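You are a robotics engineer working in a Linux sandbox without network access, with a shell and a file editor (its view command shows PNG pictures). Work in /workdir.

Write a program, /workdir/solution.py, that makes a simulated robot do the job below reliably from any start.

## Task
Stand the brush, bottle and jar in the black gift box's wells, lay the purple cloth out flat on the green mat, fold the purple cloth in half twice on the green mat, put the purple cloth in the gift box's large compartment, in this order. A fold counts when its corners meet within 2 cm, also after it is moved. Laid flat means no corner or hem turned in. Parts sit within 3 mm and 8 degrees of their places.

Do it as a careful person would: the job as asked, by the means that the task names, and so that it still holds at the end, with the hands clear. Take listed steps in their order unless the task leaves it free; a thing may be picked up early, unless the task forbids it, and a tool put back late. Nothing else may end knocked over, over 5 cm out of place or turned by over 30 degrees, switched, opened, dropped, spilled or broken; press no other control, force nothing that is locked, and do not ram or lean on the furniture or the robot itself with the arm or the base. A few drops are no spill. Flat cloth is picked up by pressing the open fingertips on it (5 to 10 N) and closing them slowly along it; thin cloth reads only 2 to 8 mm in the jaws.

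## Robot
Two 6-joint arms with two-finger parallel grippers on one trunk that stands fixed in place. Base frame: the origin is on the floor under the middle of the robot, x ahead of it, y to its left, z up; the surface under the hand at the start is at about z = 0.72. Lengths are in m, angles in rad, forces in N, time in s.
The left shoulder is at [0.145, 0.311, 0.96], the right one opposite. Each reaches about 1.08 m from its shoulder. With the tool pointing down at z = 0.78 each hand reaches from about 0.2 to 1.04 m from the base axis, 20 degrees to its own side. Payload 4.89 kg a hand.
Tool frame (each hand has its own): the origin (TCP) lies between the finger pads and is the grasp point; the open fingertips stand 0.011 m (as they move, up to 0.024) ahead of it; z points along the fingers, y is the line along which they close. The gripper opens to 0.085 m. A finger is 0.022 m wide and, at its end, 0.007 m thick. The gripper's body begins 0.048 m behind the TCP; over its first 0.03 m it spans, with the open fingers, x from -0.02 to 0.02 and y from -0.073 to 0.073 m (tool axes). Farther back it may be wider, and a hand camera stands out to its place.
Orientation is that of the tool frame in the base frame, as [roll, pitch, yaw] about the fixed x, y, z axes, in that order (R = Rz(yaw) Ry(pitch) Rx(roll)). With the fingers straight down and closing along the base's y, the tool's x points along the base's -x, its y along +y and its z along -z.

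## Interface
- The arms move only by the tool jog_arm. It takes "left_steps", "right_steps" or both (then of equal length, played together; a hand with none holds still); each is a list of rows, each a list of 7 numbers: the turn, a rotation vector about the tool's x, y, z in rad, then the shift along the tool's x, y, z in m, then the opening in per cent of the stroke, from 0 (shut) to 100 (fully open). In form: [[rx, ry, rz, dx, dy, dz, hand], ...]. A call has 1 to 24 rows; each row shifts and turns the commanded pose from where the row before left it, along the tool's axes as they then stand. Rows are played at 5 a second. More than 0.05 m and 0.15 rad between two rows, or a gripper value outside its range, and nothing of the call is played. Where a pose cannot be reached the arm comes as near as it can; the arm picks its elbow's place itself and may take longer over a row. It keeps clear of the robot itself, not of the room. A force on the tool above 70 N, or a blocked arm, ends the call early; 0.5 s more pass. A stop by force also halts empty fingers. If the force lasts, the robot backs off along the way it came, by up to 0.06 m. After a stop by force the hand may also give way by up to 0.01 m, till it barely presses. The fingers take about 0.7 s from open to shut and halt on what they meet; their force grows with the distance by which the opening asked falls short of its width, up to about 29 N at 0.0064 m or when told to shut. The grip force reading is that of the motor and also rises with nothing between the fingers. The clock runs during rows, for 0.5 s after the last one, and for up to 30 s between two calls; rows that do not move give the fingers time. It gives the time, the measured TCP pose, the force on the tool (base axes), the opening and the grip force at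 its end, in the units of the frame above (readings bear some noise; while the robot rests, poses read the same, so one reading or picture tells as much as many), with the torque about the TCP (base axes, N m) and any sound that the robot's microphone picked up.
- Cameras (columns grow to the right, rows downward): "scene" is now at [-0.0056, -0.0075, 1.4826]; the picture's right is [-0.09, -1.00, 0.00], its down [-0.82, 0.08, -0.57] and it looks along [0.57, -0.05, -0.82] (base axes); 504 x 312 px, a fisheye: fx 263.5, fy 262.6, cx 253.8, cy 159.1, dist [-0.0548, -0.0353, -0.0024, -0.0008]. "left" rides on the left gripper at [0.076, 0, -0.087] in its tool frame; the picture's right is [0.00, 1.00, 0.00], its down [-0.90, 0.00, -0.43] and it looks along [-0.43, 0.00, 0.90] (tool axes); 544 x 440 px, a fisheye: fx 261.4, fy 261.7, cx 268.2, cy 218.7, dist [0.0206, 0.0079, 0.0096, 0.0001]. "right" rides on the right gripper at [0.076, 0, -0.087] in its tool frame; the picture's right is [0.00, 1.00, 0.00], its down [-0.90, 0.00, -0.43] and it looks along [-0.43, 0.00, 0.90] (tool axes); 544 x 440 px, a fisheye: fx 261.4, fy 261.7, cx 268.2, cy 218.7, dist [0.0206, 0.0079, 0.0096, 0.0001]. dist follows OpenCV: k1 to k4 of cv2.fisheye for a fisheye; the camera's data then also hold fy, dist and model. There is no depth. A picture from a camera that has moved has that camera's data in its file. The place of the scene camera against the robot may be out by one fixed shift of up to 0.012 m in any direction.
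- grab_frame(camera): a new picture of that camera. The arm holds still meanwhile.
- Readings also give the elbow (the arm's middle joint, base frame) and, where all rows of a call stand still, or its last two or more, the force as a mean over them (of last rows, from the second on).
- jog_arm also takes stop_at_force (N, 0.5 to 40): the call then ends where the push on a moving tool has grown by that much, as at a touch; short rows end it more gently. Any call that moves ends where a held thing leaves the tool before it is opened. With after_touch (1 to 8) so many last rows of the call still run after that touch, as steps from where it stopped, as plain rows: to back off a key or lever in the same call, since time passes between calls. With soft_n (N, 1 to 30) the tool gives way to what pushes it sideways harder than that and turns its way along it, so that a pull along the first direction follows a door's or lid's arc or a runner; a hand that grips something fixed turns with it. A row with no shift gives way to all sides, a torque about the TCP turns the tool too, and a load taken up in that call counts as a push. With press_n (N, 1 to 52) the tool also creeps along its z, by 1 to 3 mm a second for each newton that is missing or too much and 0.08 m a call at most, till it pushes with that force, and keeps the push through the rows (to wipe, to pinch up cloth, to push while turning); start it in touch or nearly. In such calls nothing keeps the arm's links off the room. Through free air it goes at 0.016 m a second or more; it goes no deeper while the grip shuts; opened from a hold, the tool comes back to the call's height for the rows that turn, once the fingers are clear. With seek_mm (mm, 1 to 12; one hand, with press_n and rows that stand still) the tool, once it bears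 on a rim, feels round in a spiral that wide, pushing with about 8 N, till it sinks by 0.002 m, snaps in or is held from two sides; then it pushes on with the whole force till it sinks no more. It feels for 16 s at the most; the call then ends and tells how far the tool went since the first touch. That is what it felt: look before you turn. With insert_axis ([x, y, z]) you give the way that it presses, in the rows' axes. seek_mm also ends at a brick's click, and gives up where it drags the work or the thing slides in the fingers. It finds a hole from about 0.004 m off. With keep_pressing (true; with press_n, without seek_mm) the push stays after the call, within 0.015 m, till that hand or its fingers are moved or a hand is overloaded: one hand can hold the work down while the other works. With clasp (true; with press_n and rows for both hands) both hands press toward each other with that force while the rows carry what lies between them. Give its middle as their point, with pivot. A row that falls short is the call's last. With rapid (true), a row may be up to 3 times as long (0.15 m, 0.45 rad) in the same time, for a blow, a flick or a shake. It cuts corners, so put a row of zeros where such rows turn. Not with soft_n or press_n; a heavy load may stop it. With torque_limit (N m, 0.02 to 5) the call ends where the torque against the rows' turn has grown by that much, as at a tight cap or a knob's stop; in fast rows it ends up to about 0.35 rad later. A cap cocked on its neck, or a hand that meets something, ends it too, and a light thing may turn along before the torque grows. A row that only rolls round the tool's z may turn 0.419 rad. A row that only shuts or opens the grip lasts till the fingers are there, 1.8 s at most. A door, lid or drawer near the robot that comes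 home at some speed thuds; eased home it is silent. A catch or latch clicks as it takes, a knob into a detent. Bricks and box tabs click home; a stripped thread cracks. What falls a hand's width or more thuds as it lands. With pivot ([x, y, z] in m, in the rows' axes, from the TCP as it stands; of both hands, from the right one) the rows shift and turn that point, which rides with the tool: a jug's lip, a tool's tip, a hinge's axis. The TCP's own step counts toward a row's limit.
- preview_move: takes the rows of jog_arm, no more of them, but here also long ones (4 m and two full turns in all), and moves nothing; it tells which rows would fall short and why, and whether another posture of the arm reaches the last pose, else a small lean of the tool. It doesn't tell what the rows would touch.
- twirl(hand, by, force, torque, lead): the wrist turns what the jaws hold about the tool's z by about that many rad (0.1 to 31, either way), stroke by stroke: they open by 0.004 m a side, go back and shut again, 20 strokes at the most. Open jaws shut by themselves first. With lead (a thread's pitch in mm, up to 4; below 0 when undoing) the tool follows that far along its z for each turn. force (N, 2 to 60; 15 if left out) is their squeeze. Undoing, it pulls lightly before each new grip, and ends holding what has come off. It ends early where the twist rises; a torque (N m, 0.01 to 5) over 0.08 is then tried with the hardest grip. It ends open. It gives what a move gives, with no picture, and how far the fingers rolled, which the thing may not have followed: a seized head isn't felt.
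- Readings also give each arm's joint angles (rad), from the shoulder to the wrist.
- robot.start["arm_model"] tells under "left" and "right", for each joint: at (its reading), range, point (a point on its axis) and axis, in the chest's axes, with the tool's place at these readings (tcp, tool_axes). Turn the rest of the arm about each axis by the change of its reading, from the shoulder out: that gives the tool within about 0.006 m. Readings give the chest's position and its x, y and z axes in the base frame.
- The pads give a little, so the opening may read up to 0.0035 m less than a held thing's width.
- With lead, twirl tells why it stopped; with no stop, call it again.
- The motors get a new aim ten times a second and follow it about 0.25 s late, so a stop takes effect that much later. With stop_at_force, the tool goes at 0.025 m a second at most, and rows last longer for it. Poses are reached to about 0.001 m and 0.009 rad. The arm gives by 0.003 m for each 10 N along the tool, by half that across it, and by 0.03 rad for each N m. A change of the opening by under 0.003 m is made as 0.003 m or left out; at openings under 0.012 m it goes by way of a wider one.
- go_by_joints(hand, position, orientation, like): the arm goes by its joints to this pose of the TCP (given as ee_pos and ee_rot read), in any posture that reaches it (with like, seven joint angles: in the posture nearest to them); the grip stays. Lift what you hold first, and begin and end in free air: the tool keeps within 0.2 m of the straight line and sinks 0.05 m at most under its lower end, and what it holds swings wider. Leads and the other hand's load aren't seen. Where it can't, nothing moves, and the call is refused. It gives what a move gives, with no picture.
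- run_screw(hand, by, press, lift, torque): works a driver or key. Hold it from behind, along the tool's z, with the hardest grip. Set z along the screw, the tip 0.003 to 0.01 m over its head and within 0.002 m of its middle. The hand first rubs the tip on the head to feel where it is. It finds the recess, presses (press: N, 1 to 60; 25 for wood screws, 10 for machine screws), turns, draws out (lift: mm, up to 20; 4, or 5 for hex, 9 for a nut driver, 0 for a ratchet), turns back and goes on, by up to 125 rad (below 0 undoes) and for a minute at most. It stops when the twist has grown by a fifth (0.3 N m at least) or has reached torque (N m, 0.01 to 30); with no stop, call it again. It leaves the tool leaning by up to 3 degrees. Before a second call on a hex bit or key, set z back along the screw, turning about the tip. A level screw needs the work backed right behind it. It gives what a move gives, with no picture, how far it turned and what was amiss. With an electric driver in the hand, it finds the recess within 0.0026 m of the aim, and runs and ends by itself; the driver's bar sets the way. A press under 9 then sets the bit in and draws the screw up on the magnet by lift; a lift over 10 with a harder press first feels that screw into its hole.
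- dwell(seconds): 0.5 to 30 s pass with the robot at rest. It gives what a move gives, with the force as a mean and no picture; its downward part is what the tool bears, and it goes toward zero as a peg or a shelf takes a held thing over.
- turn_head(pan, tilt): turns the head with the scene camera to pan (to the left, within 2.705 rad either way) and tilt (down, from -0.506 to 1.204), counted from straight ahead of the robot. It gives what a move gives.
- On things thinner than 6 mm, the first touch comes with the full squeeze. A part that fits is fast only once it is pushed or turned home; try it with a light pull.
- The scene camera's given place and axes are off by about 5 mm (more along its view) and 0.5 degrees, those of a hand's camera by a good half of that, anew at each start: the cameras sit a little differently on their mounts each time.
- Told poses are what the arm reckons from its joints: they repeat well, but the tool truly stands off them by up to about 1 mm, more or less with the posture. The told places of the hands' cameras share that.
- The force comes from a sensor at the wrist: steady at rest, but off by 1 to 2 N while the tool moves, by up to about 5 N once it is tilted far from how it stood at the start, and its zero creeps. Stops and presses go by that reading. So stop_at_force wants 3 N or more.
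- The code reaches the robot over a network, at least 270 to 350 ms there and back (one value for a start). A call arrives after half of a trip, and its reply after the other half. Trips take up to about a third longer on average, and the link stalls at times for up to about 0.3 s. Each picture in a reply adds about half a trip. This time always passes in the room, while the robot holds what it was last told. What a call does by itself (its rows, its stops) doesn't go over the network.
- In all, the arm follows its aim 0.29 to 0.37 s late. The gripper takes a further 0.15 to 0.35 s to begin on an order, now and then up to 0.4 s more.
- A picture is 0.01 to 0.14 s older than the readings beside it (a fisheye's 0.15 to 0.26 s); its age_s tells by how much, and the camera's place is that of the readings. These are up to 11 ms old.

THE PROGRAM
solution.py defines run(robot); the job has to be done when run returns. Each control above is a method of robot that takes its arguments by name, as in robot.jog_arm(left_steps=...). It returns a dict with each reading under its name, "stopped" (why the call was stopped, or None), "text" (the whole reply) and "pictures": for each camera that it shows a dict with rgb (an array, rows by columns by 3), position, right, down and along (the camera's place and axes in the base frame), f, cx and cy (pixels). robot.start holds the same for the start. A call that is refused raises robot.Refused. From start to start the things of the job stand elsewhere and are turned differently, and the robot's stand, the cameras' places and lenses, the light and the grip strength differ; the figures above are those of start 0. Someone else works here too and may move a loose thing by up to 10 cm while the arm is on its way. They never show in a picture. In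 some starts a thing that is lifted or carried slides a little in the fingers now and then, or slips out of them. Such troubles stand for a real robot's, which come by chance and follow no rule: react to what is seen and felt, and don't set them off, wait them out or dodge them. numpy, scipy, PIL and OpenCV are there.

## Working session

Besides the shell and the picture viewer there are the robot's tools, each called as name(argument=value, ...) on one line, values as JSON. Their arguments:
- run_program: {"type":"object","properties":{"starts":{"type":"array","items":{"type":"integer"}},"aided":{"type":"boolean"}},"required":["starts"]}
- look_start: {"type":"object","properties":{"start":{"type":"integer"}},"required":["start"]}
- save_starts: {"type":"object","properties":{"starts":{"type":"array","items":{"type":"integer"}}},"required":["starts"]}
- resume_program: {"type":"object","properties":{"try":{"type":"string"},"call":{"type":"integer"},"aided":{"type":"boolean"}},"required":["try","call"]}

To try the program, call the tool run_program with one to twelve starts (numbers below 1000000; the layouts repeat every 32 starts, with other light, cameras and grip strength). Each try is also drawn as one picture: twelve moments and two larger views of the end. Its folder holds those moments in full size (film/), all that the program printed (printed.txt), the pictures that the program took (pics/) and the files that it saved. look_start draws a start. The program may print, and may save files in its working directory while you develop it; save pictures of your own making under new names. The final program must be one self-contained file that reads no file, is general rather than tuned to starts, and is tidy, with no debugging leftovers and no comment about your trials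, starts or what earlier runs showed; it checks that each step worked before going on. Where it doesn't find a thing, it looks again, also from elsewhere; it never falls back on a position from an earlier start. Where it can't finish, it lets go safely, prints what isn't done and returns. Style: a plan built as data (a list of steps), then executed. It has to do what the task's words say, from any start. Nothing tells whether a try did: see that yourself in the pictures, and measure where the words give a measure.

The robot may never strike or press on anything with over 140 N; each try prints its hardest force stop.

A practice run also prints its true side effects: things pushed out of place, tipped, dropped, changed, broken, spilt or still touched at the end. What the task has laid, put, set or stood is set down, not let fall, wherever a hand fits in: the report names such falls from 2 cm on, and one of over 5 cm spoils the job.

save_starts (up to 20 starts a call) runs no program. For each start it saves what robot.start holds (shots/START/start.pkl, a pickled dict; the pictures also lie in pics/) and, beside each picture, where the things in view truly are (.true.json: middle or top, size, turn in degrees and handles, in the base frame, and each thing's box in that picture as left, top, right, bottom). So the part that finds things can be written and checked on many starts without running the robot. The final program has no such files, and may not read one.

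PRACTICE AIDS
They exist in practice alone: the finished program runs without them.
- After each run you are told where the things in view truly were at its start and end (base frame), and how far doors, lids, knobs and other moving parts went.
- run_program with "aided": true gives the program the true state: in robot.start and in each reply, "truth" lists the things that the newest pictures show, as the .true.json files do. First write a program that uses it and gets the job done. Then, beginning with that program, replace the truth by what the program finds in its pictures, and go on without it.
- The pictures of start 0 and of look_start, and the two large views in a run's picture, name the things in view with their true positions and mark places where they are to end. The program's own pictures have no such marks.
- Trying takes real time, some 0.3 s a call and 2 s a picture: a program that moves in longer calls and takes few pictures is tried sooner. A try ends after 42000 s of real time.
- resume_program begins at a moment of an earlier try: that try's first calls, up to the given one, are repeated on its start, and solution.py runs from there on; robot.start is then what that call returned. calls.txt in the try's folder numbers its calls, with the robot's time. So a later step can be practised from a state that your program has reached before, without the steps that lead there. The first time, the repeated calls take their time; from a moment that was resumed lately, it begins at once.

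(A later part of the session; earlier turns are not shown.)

```bash
cd /workdir; cat dev/pinch.py dev/fold.py
```

```text
# ---------------------------------------------------------------- hands on the cloth

# The fingers are set down round `place`, `opening` apart along `inward`, and meet `shift` further that way.
# They may be turned off that line by up to `swing`.
Pinch = namedtuple("Pinch", "place inward opening shift swing", defaults=[0.0, 0.0])


def pinch_at(edge, inward, margin, opening, swing=0.7):
    """A pinch whose outer finger starts `margin` inside the cloth's edge, while the inner one stands still."""
    return Pinch(edge + (margin + opening / 2) * inward, inward, opening, opening / 2, swing)


def trailing(hang, run):
    """A path of (way still to go, height) that sweeps the hem of hanging cloth along for `run`, and lays it out."""
    return [(hang + run + 0.02, hang + 0.03), (hang + run, hang - 0.008),
            (0.9 * hang + 0.25 * run, 0.9 * hang - 0.008), (0.45 * hang, 0.42 * hang)]


class Pincher:
    """Looks at the cloth, pinches it up, carries it and lets it go."""

    def __init__(self, room):
        self.room, self.arms = room, room.arms
        self.seen_at = None

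    def holds(self, hand):
        return self.arms.grip[hand] == 0 and self.arms.opening(hand) > 0.0012

    def holding(self):
        return [hand for hand in HANDS if self.holds(hand)]

    def fingertips(self, hand):
        return self.arms.frame(hand)(UP * fingertip(self.arms.opening(hand)))

    def watch(self, hand, xy, height=0.33, turns=(0.0,), z=TABLE + 0.002):
        """The cloth's outline as one hand's camera shows it from above xy, or None."""
        room, arms, views = self.room, self.arms, []
        for turn in sorted(turns, reverse=bool(arms.pose(hand)[3] > arms.azimuth(hand, xy))):
            yaw = arms.azimuth(hand, xy) + turn
            over = pose(xy + heading(yaw) * (0.066 - 0.12 * height), TABLE + height, yaw)
            room.bring({hand: over}, STROKE, staying=self.holding())
            views.append(arms.look(hand))
        return cloth_outline(views, xy, z=z)

    def find(self, height=0.33, **how):
        """The whole outline of the cloth, which lies free; looked for ever further afield."""
        room, xy = self.room, self.seen_at
        elsewhere = [room.spot(room.middle + out, along) for along in (-0.3, 0.05, 0.4) for out in (0.1, -0.12)]
        if xy is None:
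            outline = cloth_outline(room.head_views(), room.mat, 0.8, 0.004)
            xy = elsewhere.pop(0) if outline is None else outline.centre
        for _ in range(10):
            outline = self.watch(room.handiest(xy), xy, height, **how)
            if outline is not None and not outline.cut_off:
                self.seen_at = outline.centre
                return outline
            if outline is not None:
                xy, height = outline.centre, min(height + 0.05, 0.45)
            elif elsewhere:
                xy, height = elsewhere.pop(0), 0.38
        self.seen_at = None
        raise Trouble("the purple cloth is not in sight")

    def tips_at(self, xy, height, yaw, lean, opening):
        """The pose with the fingertips over xy, the lowest of them `height` above the table."""
        axes = frame_of(pose(xy, 0, yaw, lean)).axes
        rise = np.abs(axes[2, :2]) @ (0.011, opening / 2 + 0.007)
        place = at_height(xy, TABLE + height + rise) - axes[:, 2] * fingertip(opening)
        return pose(place, place[2], yaw, lean)

    def lean_for(self, hand, xy, height, opening=0.0, least=(0.0, 0.0), line=None):
        """How the hand must lean, from `least` on, to have its fingertips there: along `line` if a little will do, else outward."""
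        outward, steps = unit(xy - self.arms.shoulder[hand][:2]), np.arange(0, 0.9 + 2 * min(height, 0.15), 0.02)[:, None]
        leans = least + steps * outward
        if line is not None:
            leans = np.vstack([least + steps[:30] * line * np.sign(line @ outward), leans])
        return next((lean for lean in leans if self.arms.stretch(hand, self.tips_at(xy, height, 0.0, lean, opening)) <= 0), leans[-1])

    def reaching(self, hand, xy, height, yaw, lean=(0.0, 0.0), opening=0.0, line=None):
        """The same as a pose, and higher where the gripper would meet something."""
        obstacles = self.room.obstacles()
        for extra in np.arange(0, 0.1, 0.004):
            q = self.tips_at(xy, height + extra, yaw, self.lean_for(hand, xy, height + extra, opening, lean, line), opening)
            if self.arms.clear_of(hand, q, opening, obstacles) > -0.003:
                break
        return q

    def awkward(self, poses):
        """How ill it suits the arms to have the hands at these poses."""
        arms, obstacles = self.arms, self.room.obstacles()
        reached = {hand: arms.within_reach(hand, q) for hand, q in poses.items()}
        cost = 20 * max(0.045 - arms.apart(reached), 0) if len(poses) > 1 else 0.0
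        for hand, q in reached.items():
            cost += 2 * length(q[4:]) ** 2 + 40 * length(q[:2] - poses[hand][:2]) + 5 * max(arms.twist(hand, poses[hand]) - 2.6, 0) \
                + 8 * max(arms.cramp(hand, q) + 0.02, 0) + 8 * max(0.3 - q[0], 0) + 80 * max(0.01 - arms.clear_of(hand, q, 0.04, obstacles), 0)
        return cost

    def pinch_poses(self, hand, pinch, turn, least):
        """The ways to set both fingertips down for a pinch that is to be turned later, each with its cost."""
        arms, obstacles, xy = self.arms, self.room.obstacles(), pinch.place
        swings = [swing for swing in (0.0, -0.2, 0.2, -0.4, 0.4, -0.7, 0.7) if abs(swing) <= pinch.swing]
        for swing, side in itertools.product(swings, (-1, 1)):
            yaw = arms.unwound(hand, pose(xy, TABLE, bearing(pinch.inward) + swing + side * np.pi / 2))[3]
            way = heading(yaw) * np.sign(heading(yaw) @ (xy - arms.shoulder[hand][:2]))
            way *= -1 if arms.cramp(hand, pose(xy, TABLE + 0.02)) > 0 else 1
            for lean in way * (way @ least + np.arange(0, 0.9, 0.04)[:, None]):
                q = self.tips_at(xy, self.room.floor(xy), yaw, lean, pinch.opening)
                if arms.stretch(hand, shifted(q, z=0.015)) <= -0.004 and arms.cramp(hand, q) <= 0:
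                    free = arms.clear_of(hand, q, pinch.opening, obstacles)
                    twist = max(arms.twist(hand, q), arms.twist(hand, shifted(q, yaw=turn)))
                    if free > 0.004 and twist < arms.ROLL - 0.1:
                        yield 2 * abs(swing) + length(lean) + 0.15 * twist + 50 * max(0.01 - free, 0), q
                    break

    def gap_after(self, pinches, poses):
        """The room between the arms once these pinches are made, and lifted a little."""
        arms, holders = self.arms, {hand: self.arms.pose(hand) for hand in self.holding()}
        if len({**holders, **poses}) < 2:
            return np.inf
        return min(arms.apart({**holders, **{hand: arms.within_reach(hand, shifted(q, pinches[hand].shift * pinches[hand].inward, z))
                                             for hand, q in poses.items()}}) for z in (0.0, 0.12))

    def best_poses(self, pinches, turn=0.0):
        """How awkward the pinches are at the least, and the poses for them; None if they cannot be made.

        Hands that come close lean their wrists apart.
        """
        middle, best = np.mean([pinch.place for pinch in pinches.values()], 0), (np.inf, None)
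        for lean in (0.0, 0.15, 0.3)[:2 * len(pinches) - 1]:
            choices = itertools.product(*(self.pinch_poses(hand, pinch, turn, lean * unit(middle - pinch.place)) for hand, pinch in pinches.items()))
            for cost, poses in sorted(((sum(costs), dict(zip(pinches, poses))) for costs, poses in (zip(*each) for each in choices)),
                                      key=lambda each: each[0])[:40]:
                if cost < best[0]:
                    gap = self.gap_after(pinches, poses)
                    cost += 20 * max(0.03 - gap, 0)
                    if gap > -0.005 and cost < best[0]:
                        best = (cost, poses)
            if best[0] < 0.9 and self.gap_after(pinches, best[1]) > 0.03:
                break
        return best

    def easiest(self, pinches):
        """The pinches shared out among the hands in the least awkward way."""
        shares = [dict(zip(hands, pinches)) for hands in (HANDS, HANDS[::-1])]
        return min(shares, key=lambda share: self.best_poses(share)[0])

    def still_there(self, hand, outline, xy):
        """Whether the hand's camera shows the cloth round xy where the outline has it."""
        view, chart = self.arms.look(hand), Chart(xy, 0.07, 0.005, TABLE + 0.003)
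        depth = outline.depth(chart.points[..., :2].reshape(-1, 2)).reshape(chart.size, -1)
        telling = view.shows(chart.points) & (np.abs(depth) > 0.007)
        wrong = ((view.sample(purpleness(view), chart.points) > 0) != (depth > 0))[telling]
        wrong.sum() > 3 and DBG.log("     still there", wrong.sum(), telling.sum())  # dbg
        return wrong.sum() <= 0.05 * telling.sum() + 3

    def approach(self, poses, openings, outline=None):
        """Bring the fingertips to just above their places; given an outline, see that the cloth has not been moved."""
        self.room.bring({hand: shifted(q, z=0.07) for hand, q in poses.items()}, STROKE, staying=self.holding())
        if outline and not all(self.still_there(hand, outline, q[:2]) for hand, q in poses.items()):
            raise Trouble("the purple cloth has been moved")
        self.arms.move({hand: [shifted(q, z=0.035), shifted(q, z=0.016)] for hand, q in poses.items()}, openings, rest=2)

    def touch_down(self, hands, force=4):
        """Lower the hands till one of them bears."""
        self.arms.move({hand: [shifted(self.arms.pose(hand), z=-0.035)] for hand in hands}, step=0.008, stop_at_force=force)

    def stroking(self, hand, inward, gaps, shift):
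        """Rows that set the fingers to these gaps along the table, and move the hand inward by `shift` of each change."""
        q, line = self.arms.pose(hand), unit(self.arms.frame(hand).axes[:2, 1])
        line *= np.sign(line @ inward)
        return [(shifted(q, line * shift * (gaps[0] - gap), fingertip(gap) - fingertip(gaps[0])), gap) for gap in gaps]

    def close_fingers(self, pinches, by, rise=0.0, **options):
        """Close the fingers along the cloth till they are nearer `by` so much than they were set down, or shut."""
        spans = {hand: (min(self.arms.opening(hand), pinch.opening), max(pinch.opening - by, 0.0)) for hand, pinch in pinches.items()}
        count = max(int(np.ceil(np.ptp(span) / 0.0055)) for span in spans.values())
        shares = np.concatenate([np.zeros(2 if rise else 4), np.linspace(0, 1, count + 1), np.ones(3)])
        rows = {hand: self.stroking(hand, pinch.inward, np.interp(shares, (0, 1), spans[hand]), pinch.shift / pinch.opening)
                for hand, pinch in pinches.items()}
        return self.arms.play({hand: [(shifted(q, z=rise), gap) for q, gap in rows[hand]] for hand in rows}, **options)

    def nip(self, pinches, press, gather):
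        """Press the open fingertips on the cloth, close them along it and lift; returns the hands that missed.

        Having pushed `gather` of the cloth up into a ridge, the fingers ease off, so that they take no more.
        """
        arms = self.arms
        self.touch_down(pinches)
        if gather and self.close_fingers(pinches, gather, press_n=press):
            self.close_fingers(pinches, gather, press_n=press)
        DBG.log("     press", gather, [(hand, arms.readings[hand + "_force"], round(float(self.fingertips(hand)[2] - TABLE), 4), arms.opening(hand)) for hand in pinches])  # dbg
        if gather < STROKE:
            self.close_fingers(pinches, STROKE, 0.002)
            DBG.log("     shut", [(hand, arms.readings[hand + "_force"], round(float(self.fingertips(hand)[2] - TABLE), 4), arms.opening(hand)) for hand in pinches])  # dbg
        with contextlib.suppress(Slip):
            arms.move({hand: [shifted(arms.pose(hand), z=0.015)] for hand in pinches}, step=0.008, rest=1)
        DBG.log("     nip", [(hand, arms.pose(hand)[3:].round(2).tolist(), arms.opening(hand), arms.squeeze(hand)) for hand in pinches])  # dbg
        return [hand for hand in pinches if not self.holds(hand)]

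    def pinch(self, pinches, outline=None, turn=0.0, press=7, gather=STROKE):
        """Take hold of the cloth. With an outline, that is done exactly there; else a hand that misses has a wider try."""
        arms, poses = self.arms, self.best_poses(pinches, turn)[1]
        if poses is None:
            raise Trouble("there is no room to pinch the purple cloth")
        self.approach(poses, {hand: pinches[hand].opening for hand in poses}, outline)
        missed = self.nip(pinches, press, gather)
        if missed and outline is None:
            wider = {hand: pinches[hand]._replace(opening=pinches[hand].opening + 0.012, shift=pinches[hand].shift * 1.25) for hand in missed}
            arms.set_grips({hand: wider[hand].opening for hand in missed})
            arms.move({hand: [shifted(poses[hand], pinch.shift / 4 * pinch.inward, 0.016)] for hand, pinch in wider.items()}, rest=1)
            missed = self.nip(wider, press + 2, gather)
        elif missed:
            self.unpinch({hand: pinch.inward for hand, pinch in pinches.items()}, 0.055, 0.0)
        if missed:
            raise Trouble("the fingers missed the purple cloth")

    def carry(self, legs, **options):
        """Take the hands through legs of {hand: pose}, and see that they still hold the cloth."""
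        self.arms.move({hand: [leg[hand] for leg in legs] for hand in legs[0]}, **options)
        if not all(self.holds(hand) for hand in legs[0]):
            raise Slip("the purple cloth slipped from the fingers")

    def legs(self, ends, turns, lead, path, **how):
        """The poses along a path of (way still to go, height) to `ends`, with each hand's yaw and lean as in `turns`."""
        return [{hand: self.reaching(hand, end - lead * back, height, turns[hand][0], turns[hand][1:], **how)
                 for hand, end in ends.items()} for back, height in path]

    def draw_out(self, legs):
        self.carry(legs[:1], rest=2)
        self.carry(legs[1:], step=0.025)

    def shake(self, hands):
        arms, swing = self.arms, 0.09 * self.room.out
        arms.play({hand: [(arms.within_reach(hand, shifted(arms.pose(hand), -swing * k)), 0.0) for k in (1, 0, 1, 0, 0)]
                   for hand in hands}, rapid=True)

    def let_go(self, hands, opening=0.045, ahead=(0.0, 0.0), rise=0.0):
        arms = self.arms
        arms.play({hand: [(arms.within_reach(hand, shifted(arms.pose(hand), np.multiply(ahead, share), rise * share)), opening)
                          for share in (0.0, 0.0, 0.25, 0.5, 0.75, 1.0)] for hand in hands})
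        arms.move({hand: [shifted(arms.pose(hand), z=0.05)] for hand in hands})

    def unpinch(self, inwards, opening, shift, press=4):
        """Press the fingertips down and open them, the hand moving outward by `shift` of that, which smooths a ridge."""
        arms = self.arms
        self.touch_down(inwards, 3)
        gaps = np.concatenate([[0.0], np.linspace(0.012, opening, 7), [opening]])
        rows = {hand: self.stroking(hand, inward, gaps, shift) for hand, inward in inwards.items()}
        arms.play({hand: [(rows[hand][0][0], arms.grip[hand])] * 2 + rows[hand][1:] for hand in rows}, press_n=press)
        DBG.log("     unpinch", [(hand, np.round(arms.readings[hand + "_force"], 1), round(self.fingertips(hand)[2] - TABLE, 4)) for hand in inwards])  # dbg
        with contextlib.suppress(Slip):
            arms.move({hand: [shifted(arms.pose(hand), z=0.015)] for hand in inwards})
        arms.move({hand: [shifted(arms.pose(hand), z=0.035)] for hand in inwards})

# ---------------------------------------------------------------- folding and stowing the cloth

class Spoilt(Trouble):
    """The cloth is out of shape, and has to be laid out afresh."""


class Folder:
    """Folds the flat cloth twice and puts it in the box.

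    Lifted by a ridge on the line of the fold, the cloth hangs doubled, and is laid down so.
    """

    HANG = 0.128             # how far the cloth hangs below the fingers that hold its fold
    RUN = 0.03               # how far its hems are drawn along as it is laid down

    def __init__(self, hands):
        self.hands, self.room, self.arms = hands, hands.room, hands.arms
        self.folds = []          # the sides of the cloth on which its folds lie
        self.outline = None

    def second_fold_cost(self, middle, line):
        """How awkward it is to pinch the cloth, folded once, at both ends of a line; allowing for it to lie a little further off."""
        pinches = [Pinch(middle + 0.012 * unit(middle) + side * 0.05 * line, leftward(line), 0.045) for side in (1, -1)]
        left, right = sorted(pinches, key=lambda pinch: -pinch.place @ leftward(unit(middle)))
        return np.clip(self.hands.best_poses(dict(left=left, right=right))[0] - 0.65, 0, 9)

    def stowing_cost(self, middle, spine):
        """How awkward it is to take the cloth, folded twice, by its spine."""
        ways = self.hands.pinch_poses(self.room.box_hand, Pinch(middle + 0.065 * spine, spine, 0.042), 0.0, np.zeros(2))
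        return min((cost for cost, _ in ways), default=3.0)

    def warping(self, poses, lead):
        """How much the arms would have to tip a ridge that is held at these poses."""
        leans = [self.hands.lean_for(hand, q[:2], q[2] - TABLE - fingertip(0), 0.0, q[4:], lead) - q[4:] for hand, q in poses.items()]
        return sum(4 * abs(lean @ leftward(lead)) + max(lean @ lead, 0) for lean in leans)

    def best_laying(self, poses, width, sequel):
        """The hands' poses once the held cloth is laid down, the way to lead it and where its middle is to lie.

        `sequel` tells how well a place suits the step that follows.
        """
        room, hands, options, best = self.room, self.hands, [], (np.inf,)
        between, obstacles = np.mean([q[:2] for q in poses.values()], 0), room.obstacles()
        for side, *offset in itertools.product((1, -1), np.linspace(-0.132, 0.132, 12), np.linspace(-0.14, 0.14, 11)):
            lead, spot = side * leftward(unit(poses["left"][:2] - between)), room.spot(*offset)
            inside = room.within_mat(spot + [a * SIDE / 4 * lead + b * width / 2 * leftward(lead) for a in (1, -1) for b in (1, -1)])
            free = free_from(obstacles, spot - lead * self.RUN / 2, lead, (SIDE / 4 + 0.02 + self.RUN / 2, width / 2))
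            options.append((25 * max(0.03 - inside, 0) + 200 * max(0.012 - inside, 0) + 40 * max(0.03 - free, 0)
                            + 0.5 * length(spot - room.HANDY * room.out), lead, spot))
        for cost, lead, spot in sorted(options, key=lambda each: each[0]):
            ends = {hand: shifted(q, spot + lead * (self.HANG - SIDE / 4) - between) for hand, q in poses.items()}
            starts = {hand: shifted(q, -lead * (self.HANG + self.RUN), self.HANG) for hand, q in ends.items()}
            for extra in (lambda: self.warping(ends, lead) + self.warping(starts, lead), lambda: hands.awkward(ends),
                          lambda: 0.5 * hands.awkward(starts), lambda: sequel(spot, lead)):
                cost += extra() if cost < best[0] - 0.05 else 0.05
            if cost < best[0] - 0.05:
                best = (cost, ends, lead, spot)
        DBG.log("     laying", round(best[0], 2), "lead", best[2], "at", best[3])  # dbg
        return best[1:]

    def hem_reaches(self, hand):
        """How far the cloth is seen to reach to either side of the ridge that the hands hold."""
        view, here = self.arms.look(hand), self.hands.fingertips(hand)[:2]
        inward, steps = unit(self.hands.fingertips(OTHER[hand])[:2] - here), np.arange(0.09, 0.175, 0.001)
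        lines = here + np.arange(0, 0.045, 0.005)[:, None, None] * inward
        reaches = []
        for side in (1, -1):
            points = at_height(lines + side * steps[:, None] * leftward(inward), TABLE + 0.004)
            shown = view.shows(points)[:, 25:60].all(1)
            if shown.any():
                reaches.append(steps[0] + 0.001 * np.median((view.sample(purpleness(view), points) > 0).sum(1)[shown]))
        return reaches

    def fold_pinches(self, outline, way, insets, opening):
        """Pinches near both ends of the line that halves the cloth along `way`."""
        first, second = outline.halving(way)
        line = unit(second - first)
        return self.hands.easiest([Pinch(place, leftward(line), opening) for place in (first + insets[0] * line, second - insets[1] * line)])

    def take_fold(self, outline, pinches, press, gather):
        hands = self.hands
        DBG.log("     take fold", pinches["left"].opening, press, gather, round(hands.best_poses(pinches)[0], 2))  # dbg
        hands.pinch(pinches, outline, press=press, gather=gather)
        reaches = np.array([reach for hand in HANDS for reach in self.hem_reaches(hand)])
        DBG.rel("pinched", self.arms, HANDS, pinches["left"].inward, True); DBG.log("     reaches", (reaches * 1000).round())  # dbg
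        if reaches.min(initial=1) < self.HANG - 0.012 or reaches.max(initial=0) > self.HANG + 0.013:
            hands.unpinch({hand: pinch.inward for hand, pinch in pinches.items()}, 0.06, 0.0)
            raise Trouble("the fingers did not catch the line of the fold")

    def lay_doubled(self, width, low, sequel):
        """Lift the cloth by the ridge that the hands hold, and lay it on the mat with that fold ahead."""
        arms, hands, hang, run = self.arms, self.hands, self.HANG, self.RUN
        poses = {hand: pose(hands.fingertips(hand), TABLE + 0.028, arms.pose(hand)[3], arms.pose(hand)[4:]) for hand in HANDS}
        ends, lead, hands.seen_at = self.best_laying(poses, width, sequel)
        path = [(hang + run + 0.02, hang + 0.03), (hang + run, hang - 0.006), (0.9 * hang + 0.55 * run, 0.9 * hang),
                (0.6 * hang + 0.25 * run, 0.6 * hang), (0.048, 0.028), (0.022, low + 0.002), (0.0, low)]
        turns = {hand: q[3:] for hand, q in poses.items()}
        lifted, legs = (hands.legs({hand: q[:2] for hand, q in places.items()}, turns, lead, way, line=lead)
                        for places, way in ((poses, [(0.0, hang + 0.03)]), (ends, path)))
        hands.carry(lifted + legs[:1], step=0.025, rest=3)
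        DBG.rel("hanging", arms, HANDS, lead, True)  # dbg
        hands.carry(legs[1:], step=0.025)
        DBG.rel("carried", arms, HANDS, lead, True); DBG.log("       lean", [(arms.pose(hand)[4:] @ np.c_[lead, leftward(lead)]).round(2) for hand in HANDS], [hands.fingertips(hand).round(4) for hand in HANDS])  # dbg
        self.folds.append(lead)

    def look_folded(self, z=TABLE):
        """The folded cloth's outline, and its size across its last fold and along it."""
        count = len(self.folds)
        self.outline = self.hands.find(0.32 - 0.06 * count, turns=(-1.2, 1.2), z=z + 0.0025 * count)
        DBG.state("folded%d" % count, self.room, self.outline, 0.23 - 0.05 * count); DBG.folded(count, self.folds[-1])  # dbg
        return [length(np.subtract(*self.outline.halving(way))) for way in (self.folds[-1], leftward(self.folds[-1]))]

    def fold_once(self, attempt):
        room, hands = self.room, self.hands
        self.folds, outline = [], hands.find()
        DBG.state("flat", room, outline, 0.18)  # dbg
        if outline.flaw() > 0.013 or room.within_mat(outline.points) < 0:
            raise Spoilt("the purple cloth no longer lies flat on the mat")
        options = [self.fold_pinches(outline, way, (0.02, 0.02), V["fold1"][0]) for way in (room.out, room.left)]
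        self.take_fold(outline, options[hands.best_poses(options[0])[1] is None], *V["fold1"][1:])
        self.lay_doubled(SIDE, 0.004, self.second_fold_cost)
        hands.let_go(HANDS, 0.04, V["sweep"] * self.folds[0], 0.003)
        across, along = self.look_folded()
        if not (0.138 < across < 0.158 and 0.275 < along < 0.308):
            raise Spoilt("the first fold is askew")

    def fold_again(self, attempt):
        hands = self.hands
        if len(self.folds) != 1:
            raise Spoilt("the second fold was broken off")
        if attempt:
            self.look_folded()
        self.take_fold(self.outline, self.fold_pinches(self.outline, self.folds[0], (0.026, 0.02), V["fold2"][0]), *V["fold2"][1:])
        self.lay_doubled(SIDE / 2, 0.006, self.stowing_cost)
        hands.let_go(HANDS, 0.022, 0.004 * self.folds[1]) if V["stow"] != "ridge" else hands.let_go(HANDS, 0.04, 0.045 * self.folds[1], 0.003)
        across, along = self.look_folded()
        DBG.closeup("fold2", hands, self.outline.middle - 0.05 * sum(self.folds), 0.07)  # dbg

    def best_stowing(self, hand, hang, aside):
        """Where in the compartment the fingers that hold the spine are to end, the hand's yaw and lean there, and the turn."""
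        room, arms, hands = self.room, self.arms, self.hands
        home, start, obstacles, options = room.box(COMPARTMENT), arms.pose(hand), room.obstacles(), []
        for quarter in range(4):
            lead = heading(bearing(room.box.axes[:, 0]) + quarter * np.pi / 2)
            turn = bearing(lead) - bearing(self.folds[1])
            finish = home[:2] + (hang - 0.069) * lead + aside * leftward(lead)
            yaw, lean = arms.unwound(hand, pose(finish, TABLE, start[3] + turn))[3], turned(UP * turn)[:2, :2] @ start[4:]
            last, first = (hands.reaching(hand, finish - back * lead, height, yaw, lean, line=lead) for back, height in ((0.0, 0.02), (0.18, 0.16)))
            cost = sum(length(q[4:]) + 2 * abs((q[4:] - lean) @ leftward(lead)) for q in (last, first)) + 0.2 * abs(yaw - start[3]) \
                + 2 * max(arms.twist(hand, last) - 2.5, 0) + 3 * (quarter == 2) + 100 * max(0.004 - clearance(shifted(last, 0.014 * lead), 0.02, obstacles), 0)
            options.append((cost, finish, np.append(yaw, lean), turn))
        DBG.log("     stowing", [round(float(each[0]), 2) for each in options])  # dbg
        return min(options, key=lambda each: each[0])[1:]

    def stow(self, attempt):
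        room, arms, hands = self.room, self.arms, self.hands
        hand = min(HANDS, key=lambda hand: max(arms.stretch(hand, pose(xy, TABLE + 0.05)) for xy in (room.box.place, self.outline.middle)))
        DBG.log("     stow hand", hand, "box hand", room.box_hand)  # dbg
        room.find_box(hand)
        if attempt:
            self.look_folded()
        hems, edge = self.outline.halving(self.folds[1])
        spine = self.folds[1] = unit(edge - hems)
        if V["stow"] == "ridge" or attempt:
            hands.pinch({hand: pinch_at(edge, -spine, 0.002, 0.044, 0.0)}, self.outline, press=10)
        else:
            hands.pinch({hand: Pinch(hems + (self.HANG + 0.012) * spine, -spine, 0.042, 0.018)}, self.outline, press=4, gather=STROKE * (V["stow"] == "pressed"))
        DBG.rel("pinched3", arms, [hand], spine, True)  # dbg
        here, start, home = hands.fingertips(hand)[:2], arms.pose(hand), room.box(COMPARTMENT)
        hang, floor = (here - hems) @ spine, home[2] - TABLE
        finish, holding, turn = self.best_stowing(hand, hang, (here - hems) @ leftward(spine))
        self.folds = [turned(UP * turn)[:2, :2] @ fold for fold in self.folds]
        lead, wall = self.folds[1], hang + 0.026
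        path = [(wall + 0.03, hang + 0.11), (wall + 0.03, hang + 0.025), (wall - 0.015, hang), (wall - 0.05, 0.75 * hang),
                (0.048, 0.032), (0.018, 0.012), (0.0, 0.007)]
        legs = hands.legs({hand: finish}, {hand: holding}, lead, [(back, floor + height) for back, height in path], line=lead)
        lifted = hands.legs({hand: here}, {hand: start[3:]}, spine, [(0.3 * hang, 0.7 * hang), (0.5 * hang, hang + 0.02), (0.5 * hang, hang + 0.12)])
        hands.carry(lifted + legs[:1], step=0.025, rest=2)
        DBG.rel("hanging3", arms, [hand], lead, True)  # dbg
        hands.draw_out(legs[1:])
        DBG.rel("carried3", arms, [hand], lead, True)  # dbg
        hands.seen_at = home[:2]
        hands.let_go([hand], 0.02, 0.014 * lead, 0.004)
        self.look_folded(home[2])
        DBG.log("off lead/left", ((self.outline.middle - home[:2]) @ np.c_[lead, leftward(lead)] * 1000).round()); DBG.closeup("stowed", hands, self.outline.middle - 0.04 * sum(self.folds), 0.125)  # dbg
        self.hand = hand  # dbg
```

```bash
cd /workdir; cat dev/dbg.py dev/plan.py dev/e15.py
```

```text
import time, os, pickle, traceback
class _Dbg:
    def __init__(self):
        self.f = open('log.txt', 'w'); self.n = 0; self.arms = None; self.truth = {}; self.t0 = time.time(); self.views = 0
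        os.makedirs('d', exist_ok=True)
    def now(self):
        return self.arms.readings['t'] if self.arms else 0
    def log(self, *a):
        with np.printoptions(precision=4, suppress=True, linewidth=200):
            print('%6.1f' % self.now(), *a, file=self.f, flush=True)
    def note(self, r):
        for t in r.get('truth') or []:
            self.truth[t['name']] = t
    def saw(self, arms, cam, view):
        self.arms = arms; self.note(arms.readings); self.views += 1
        view.id = self.views; view.cam = cam; self.last = view
        pickle.dump(dict(view={k: v for k, v in view.__dict__.items()}, truth=dict(self.truth), readings={k: v for k, v in arms.readings.items() if k not in ('pictures', 'truth', 'text', 'arm_model')}), open('d/v%03d.pkl' % self.views, 'wb'))
    def corners(self):
        t = self.truth.get('purple cloth')
        return None if t is None else np.array(t['own_corners'])
    def cloth(self, tag):
        t = self.truth.get('purple cloth')
        if t:
            c = np.array(t['own_corners'])
            self.log(tag, 'TRUE open', t['lies_open'], 'top', t['top_z'], 'sides', np.linalg.norm(c - np.roll(c, -1, 0), axis=1).round(3), t['own_corners'], {k: v for k, v in t.items() if k not in ('name','centre','corners','own_corners','lies_open','top_z','box')})
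    def pic(self, tag, view, centre, half=0.27, marks=(), outline=None, z=0.722, size=360):
        ch = Chart(centre, half, 2 * half / size, z)
        im = view.sample(view.rgb, ch.points).copy()
        P = lambda p: tuple(int(round(x)) for x in ch.cells(p[:2]))
        if outline is not None:
            for p in outline[::3]: cv2.circle(im, P(p), 0, (255, 255, 255), -1)
        c = self.corners()
        if c is not None:
            for p in c: cv2.circle(im, P(p), 4, (255, 255, 0), 1)
        for p in marks: cv2.drawMarker(im, P(p), (255, 0, 0), cv2.MARKER_CROSS, 9, 1)
        im = np.ascontiguousarray(im.transpose(1, 0, 2)[::-1, ::-1])
        self.save(tag, im)
    def save(self, tag, im):
        self.n += 1
        cv2.imwrite('d/%03d_%s.png' % (self.n, tag), im[..., ::-1])
    NAMES = {'brush': 'velvet brush', 'bottle': 'cleaner bottle', 'jar': 'stylus gel jar'}
    def box(self, box, share):
        t = self.truth.get('black gift box')
        self.log('box', round(share, 2), t and ((box.place - t['centre'] + UP * 0.015) * 1000).round(1), t and round(np.degrees(wrap(bearing(box.axes[:, 0]) - np.radians(t['yaw']))), 1), 'tilt', round(np.degrees(box.tilt()), 1))
    def part(self, tag, part, frame, overlap):
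        t = self.truth.get(self.NAMES[part.name])
        self.log(tag, part.name, round(overlap, 2), frame and t and ((frame(UP * part.height / 2) - t['centre']) * 1000).round(1), frame and round(np.degrees(frame.tilt())), t and t['tilt'])
    def inhand(self, tag, fitter, part, hand, held):
        v = fitter.arms.look(hand); t = self.truth.get(self.NAMES[part.name]); tool = fitter.arms.frame(hand)
        want = tool * held.inverse(); f, o = part_closely(part, [v], want, (3, 1.5, 0.8)); m = UP * part.height / 2
        self.log('  inhand', tag, 'v', v.id, 'true', t and ((t['centre'] - want(m)) @ tool.axes * 1000).round(1), t and t['tilt'], 'seen', ((f(m) - want(m)) @ tool.axes * 1000).round(1), round(o, 2), 'open', fitter.arms.opening(hand))
        self.save(tag + part.name, v.rgb[100:380, 130:410])
    def seat(self, part):
        t, b = self.truth.get(self.NAMES[part.name]), self.truth.get('black gift box')
        if t and b:
            self.log('  TRUE seat', part.name, ((np.array(t['centre']) - b['centre'] + UP * (0.015 - part.height / 2)) @ turned(UP * np.radians(b['yaw'])) * 1000).round(1), 'tilt', t['tilt'], 'box', b['centre'], b['yaw'])
    def state(self, tag, room, outline=None, half=0.22, marks=()):
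        """true corners in the table's frame (out, to_box, height), mm"""
        t = self.truth.get('purple cloth')
        if t:
            c = np.array(t['own_corners']); r = np.c_[(c[:, :2] - room.mat) @ room.out, (c[:, :2] - room.mat) @ room.to_box, c[:, 2] - TABLE]
            self.log(tag, 'v', self.views, 'open', t['lies_open'], 'top', round((t['top_z'] - TABLE) * 1000), 'sides', (np.linalg.norm(c - np.roll(c, -1, 0), axis=1) * 1000).round().astype(int), 'dg', (np.linalg.norm(c[:2] - c[2:], axis=1) * 1000).round().astype(int), (r * 1000).round().astype(int).tolist())
        if outline is not None:
            self.log('     seen', round(outline.share, 2), (outline.sides * 1000).round().astype(int), 'gaps', (outline.gaps * 1000).round().astype(int), 'flaw', round(outline.flaw() * 1000, 1))
            self.pic(tag, self.last, outline.centre, half, marks, None)
    def held(self, tag, arms, hands, way, pic=False):
        """true corners against the fingertips (along way, leftward, up), mm"""
        self.truth.pop('purple cloth', None); v = arms.look(hands[0])
        if self.corners() is None: arms.look('scene')
        c = self.corners()
        if c is None: return
        for h in hands:
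            d = c - arms.frame(h)(UP * 0.024); near = np.argsort(np.linalg.norm(d, axis=1))[:2 if len(hands) == 2 else 4]
            self.log('    ', tag, h, 'opening', arms.opening(h), (np.c_[d[near, :2] @ way, d[near, :2] @ leftward(way), d[near, 2]] * 1000).round().astype(int).tolist())
        if pic: self.save(tag, v.rgb[60:400, 100:440])
    def rel(self, tag, arms, hands, way, pic=False):
        """all true corners against the middle of the fingertips (along way, leftward, up), mm"""
        self.truth.pop('purple cloth', None); v = arms.look(hands[0])
        if self.corners() is None: arms.look('scene')
        c = self.corners()
        if c is None: return
        d = c - np.mean([arms.frame(h)(UP * 0.024) for h in hands], 0)
        self.log('    ', tag, 'v', v.id, [arms.opening(h) for h in hands], (np.c_[d[:, :2] @ way, d[:, :2] @ leftward(way), d[:, 2]] * 1000).round().astype(int).tolist())
        if pic: self.save(tag, v.rgb[20:420, 40:504])
    first = 0.0; packet = False
    def closeup(self, tag, hands, xy, height):
        hands.watch(hands.room.handiest(xy), xy, height, (-1.3, 1.3)); self.log('     closeup', tag, 'v', self.views)
    def folded(self, times, way):
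        c = self.corners()
        if c is None: return 0.0
        R = np.c_[way, leftward(way)]
        if times == 1:
            pairs = min(([(0, 1), (3, 2)], [(0, 3), (1, 2)]), key=lambda ps: sum(length(c[a] - c[b]) for a, b in ps))
            self.log('FOLDED1', [(round(length(c[a] - c[b]) * 1000), (np.append((c[a] - c[b])[:2] @ R, (c[a] - c[b])[2]) * 1000).round().astype(int).tolist()) for a, b in pairs])
            return max(length(c[a] - c[b]) for a, b in pairs)
        else:
            self.log('FOLDED2', round(np.linalg.norm(c[:, None] - c, axis=2).max() * 1000), (np.c_[(c - c.mean(0))[:, :2] @ R, c[:, 2] - TABLE] * 1000).round().astype(int).tolist())
DBG = _Dbg()
START = int(os.getcwd().split('start')[-1]) if 'start' in os.getcwd() else 0


# ---------------------------------------------------------------- the plan

# `action` is told how often it has just failed. `put_down` frees the hands after a failure.
Step = namedtuple("Step", "aim action tries put_down")

LAY_OUT = "lay the purple cloth out flat on the green mat"


def make_plan(room):
    fitter, hands = Fitter(room), Pincher(room)
    spreader, folder = Spreader(hands), Folder(hands)
    DBG.folder = folder  # dbg
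    return [
        Step("find the green mat and the gift box", room.survey, 4, fitter.put_down),
        Step("calibrate the hands' cameras", room.calibrate, 4, fitter.put_down),
        *(Step(f"stand the {part.name} in its well", functools.partial(fitter.stand, part), 7, fitter.put_down) for part in PARTS),
        Step(LAY_OUT, spreader.lay_flat, 2, spreader.put_down),
        Step("fold the purple cloth in half", folder.fold_once, 4, spreader.put_down),
        Step("fold the purple cloth in half again", folder.fold_again, 4, spreader.put_down),
        Step("put the purple cloth in the large compartment", folder.stow, 4, spreader.put_down),
        Step("see that the parts still stand in their wells", fitter.review, 4, fitter.put_down),
    ]


def carry_out(plan, room):
    """Take the steps in order, going back to laying the cloth out when it is spoilt; returns the aims that were not reached."""
    aims, index, attempt, setbacks = [step.aim for step in plan], 0, 0, 0
    while index < len(plan):
        step = plan[index]
        try:
            DBG.log("STEP", step.aim, attempt, "real", round(time.time() - DBG.t0))  # dbg
            if step.aim == LAY_OUT: V["cap"] = min(V["cap"], DBG.now() + V["budget"])  # dbg
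            step.action(attempt)
            index, attempt = index + 1, 0
        except Trouble as trouble:
            print(f"{step.aim}: {trouble}")
            DBG.log("TROUBLE", trouble)  # dbg
            with contextlib.suppress(Trouble):
                step.put_down()
            if isinstance(trouble, Stuck):
                room.park()
            attempt += 1
            if isinstance(trouble, Spoilt) and setbacks < 6:
                index, attempt, setbacks = aims.index(LAY_OUT), 0, setbacks + 1
            elif isinstance(trouble, Spoilt) or attempt == step.tries:
                break
    return aims[index:]


def run(robot):
    room = Workplace(robot)
    DBG.arms = room.arms; DBG.note(robot.start)  # dbg
    undone = carry_out(make_plan(room), room)
    room.park()
    print("Not done: " + "; ".join(undone) if undone else "Done.")

ORDER = [1, 2, 3, 4, 7, 10, 13, 16, 18, 19, 25, 31]
K = ORDER.index(START % 32) if START % 32 in ORDER else 0


def variant(k):
    return dict(budget=560, cap=1e9, edge=k % 2, sweep=[0.045, 0.045, 0.02][k // 2 % 3],
                fold1=[(0.048, 7, 0.031), (0.04, 7, STROKE)][k // 3 % 2],
                fold2=[(0.048, 10, 0.029), (0.04, 10, STROKE), (0.043, 10, 0.029)][k % 3],
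                stow=["free", "pressed", "free", "pressed", "ridge"][k % 5])


V = variant(K)


def probe(F, xy, way):
    hands, arms, hand = F.hands, F.arms, F.hand
    yaw = arms.unwound(hand, pose(xy, TABLE, bearing(way) + np.pi / 2), np.pi)[3]
    q = hands.reaching(hand, xy, 0.035, yaw, opening=0.005)
    if length(arms.place(hand) - q[:3]) > 0.09:
        F.room.bring({hand: shifted(q, z=0.06)}, 0.005)
    arms.move({hand: [arms.raised(hand, q[2]), q]}, {hand: 0.005}, rest=1)
    hands.touch_down([hand], 3)
    z0 = hands.fingertips(hand)[2]
    arms.play({hand: [(arms.pose(hand), 0.005)] * 6}, press_n=5)
    DBG.log('     probe', ((xy - F.outline.middle) @ np.c_[F.folds[1], leftward(F.folds[1])] * 1000).round(), 'z', round((z0 - TABLE) * 1000, 1), round((hands.fingertips(hand)[2] - TABLE) * 1000, 1), arms.readings[hand + '_force'], 'lean', q[4:].round(2))
    arms.move({hand: [shifted(arms.pose(hand), z=0.025)]})


def afterwards(F):
    hands, arms, hand, room = F.hands, F.arms, F.hand, F.room
    z = room.box(COMPARTMENT)[2]
    hems, edge = F.outline.halving(F.folds[1]); spine = unit(edge - hems)
    stroke = Pinch(hems + 0.066 * spine, spine, 0.08)
    cost, poses = hands.best_poses({hand: stroke})
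    DBG.log('smooth', cost)
    if poses:
        hands.approach({hand: shifted(poses[hand], spine * 0.034, 0.012)}, {hand: 0.012})
        hands.unpinch({hand: spine}, 0.08, 0.5)
        F.look_folded(z)
    o = F.outline; i = (o.outward @ sum(F.folds)).argmin(); way = -o.outward[i]
    for d in (0.07, 0.026, 0.016):
        probe(F, o.corners[i] + d * way, way)
    F.look_folded(z)
    DBG.closeup("probed", hands, F.outline.middle - 0.04 * sum(F.folds), 0.125)


_run = run


def run(robot):
    DBG.log(V)
    try:
        _run(robot)
        if hasattr(DBG.folder, 'hand'):
            afterwards(DBG.folder)
    except (Trouble, SystemExit) as t:
        DBG.log('END', t)
    except Exception:
        DBG.log(traceback.format_exc()); print('crash')
    DBG.log('real', time.time() - DBG.t0)
```

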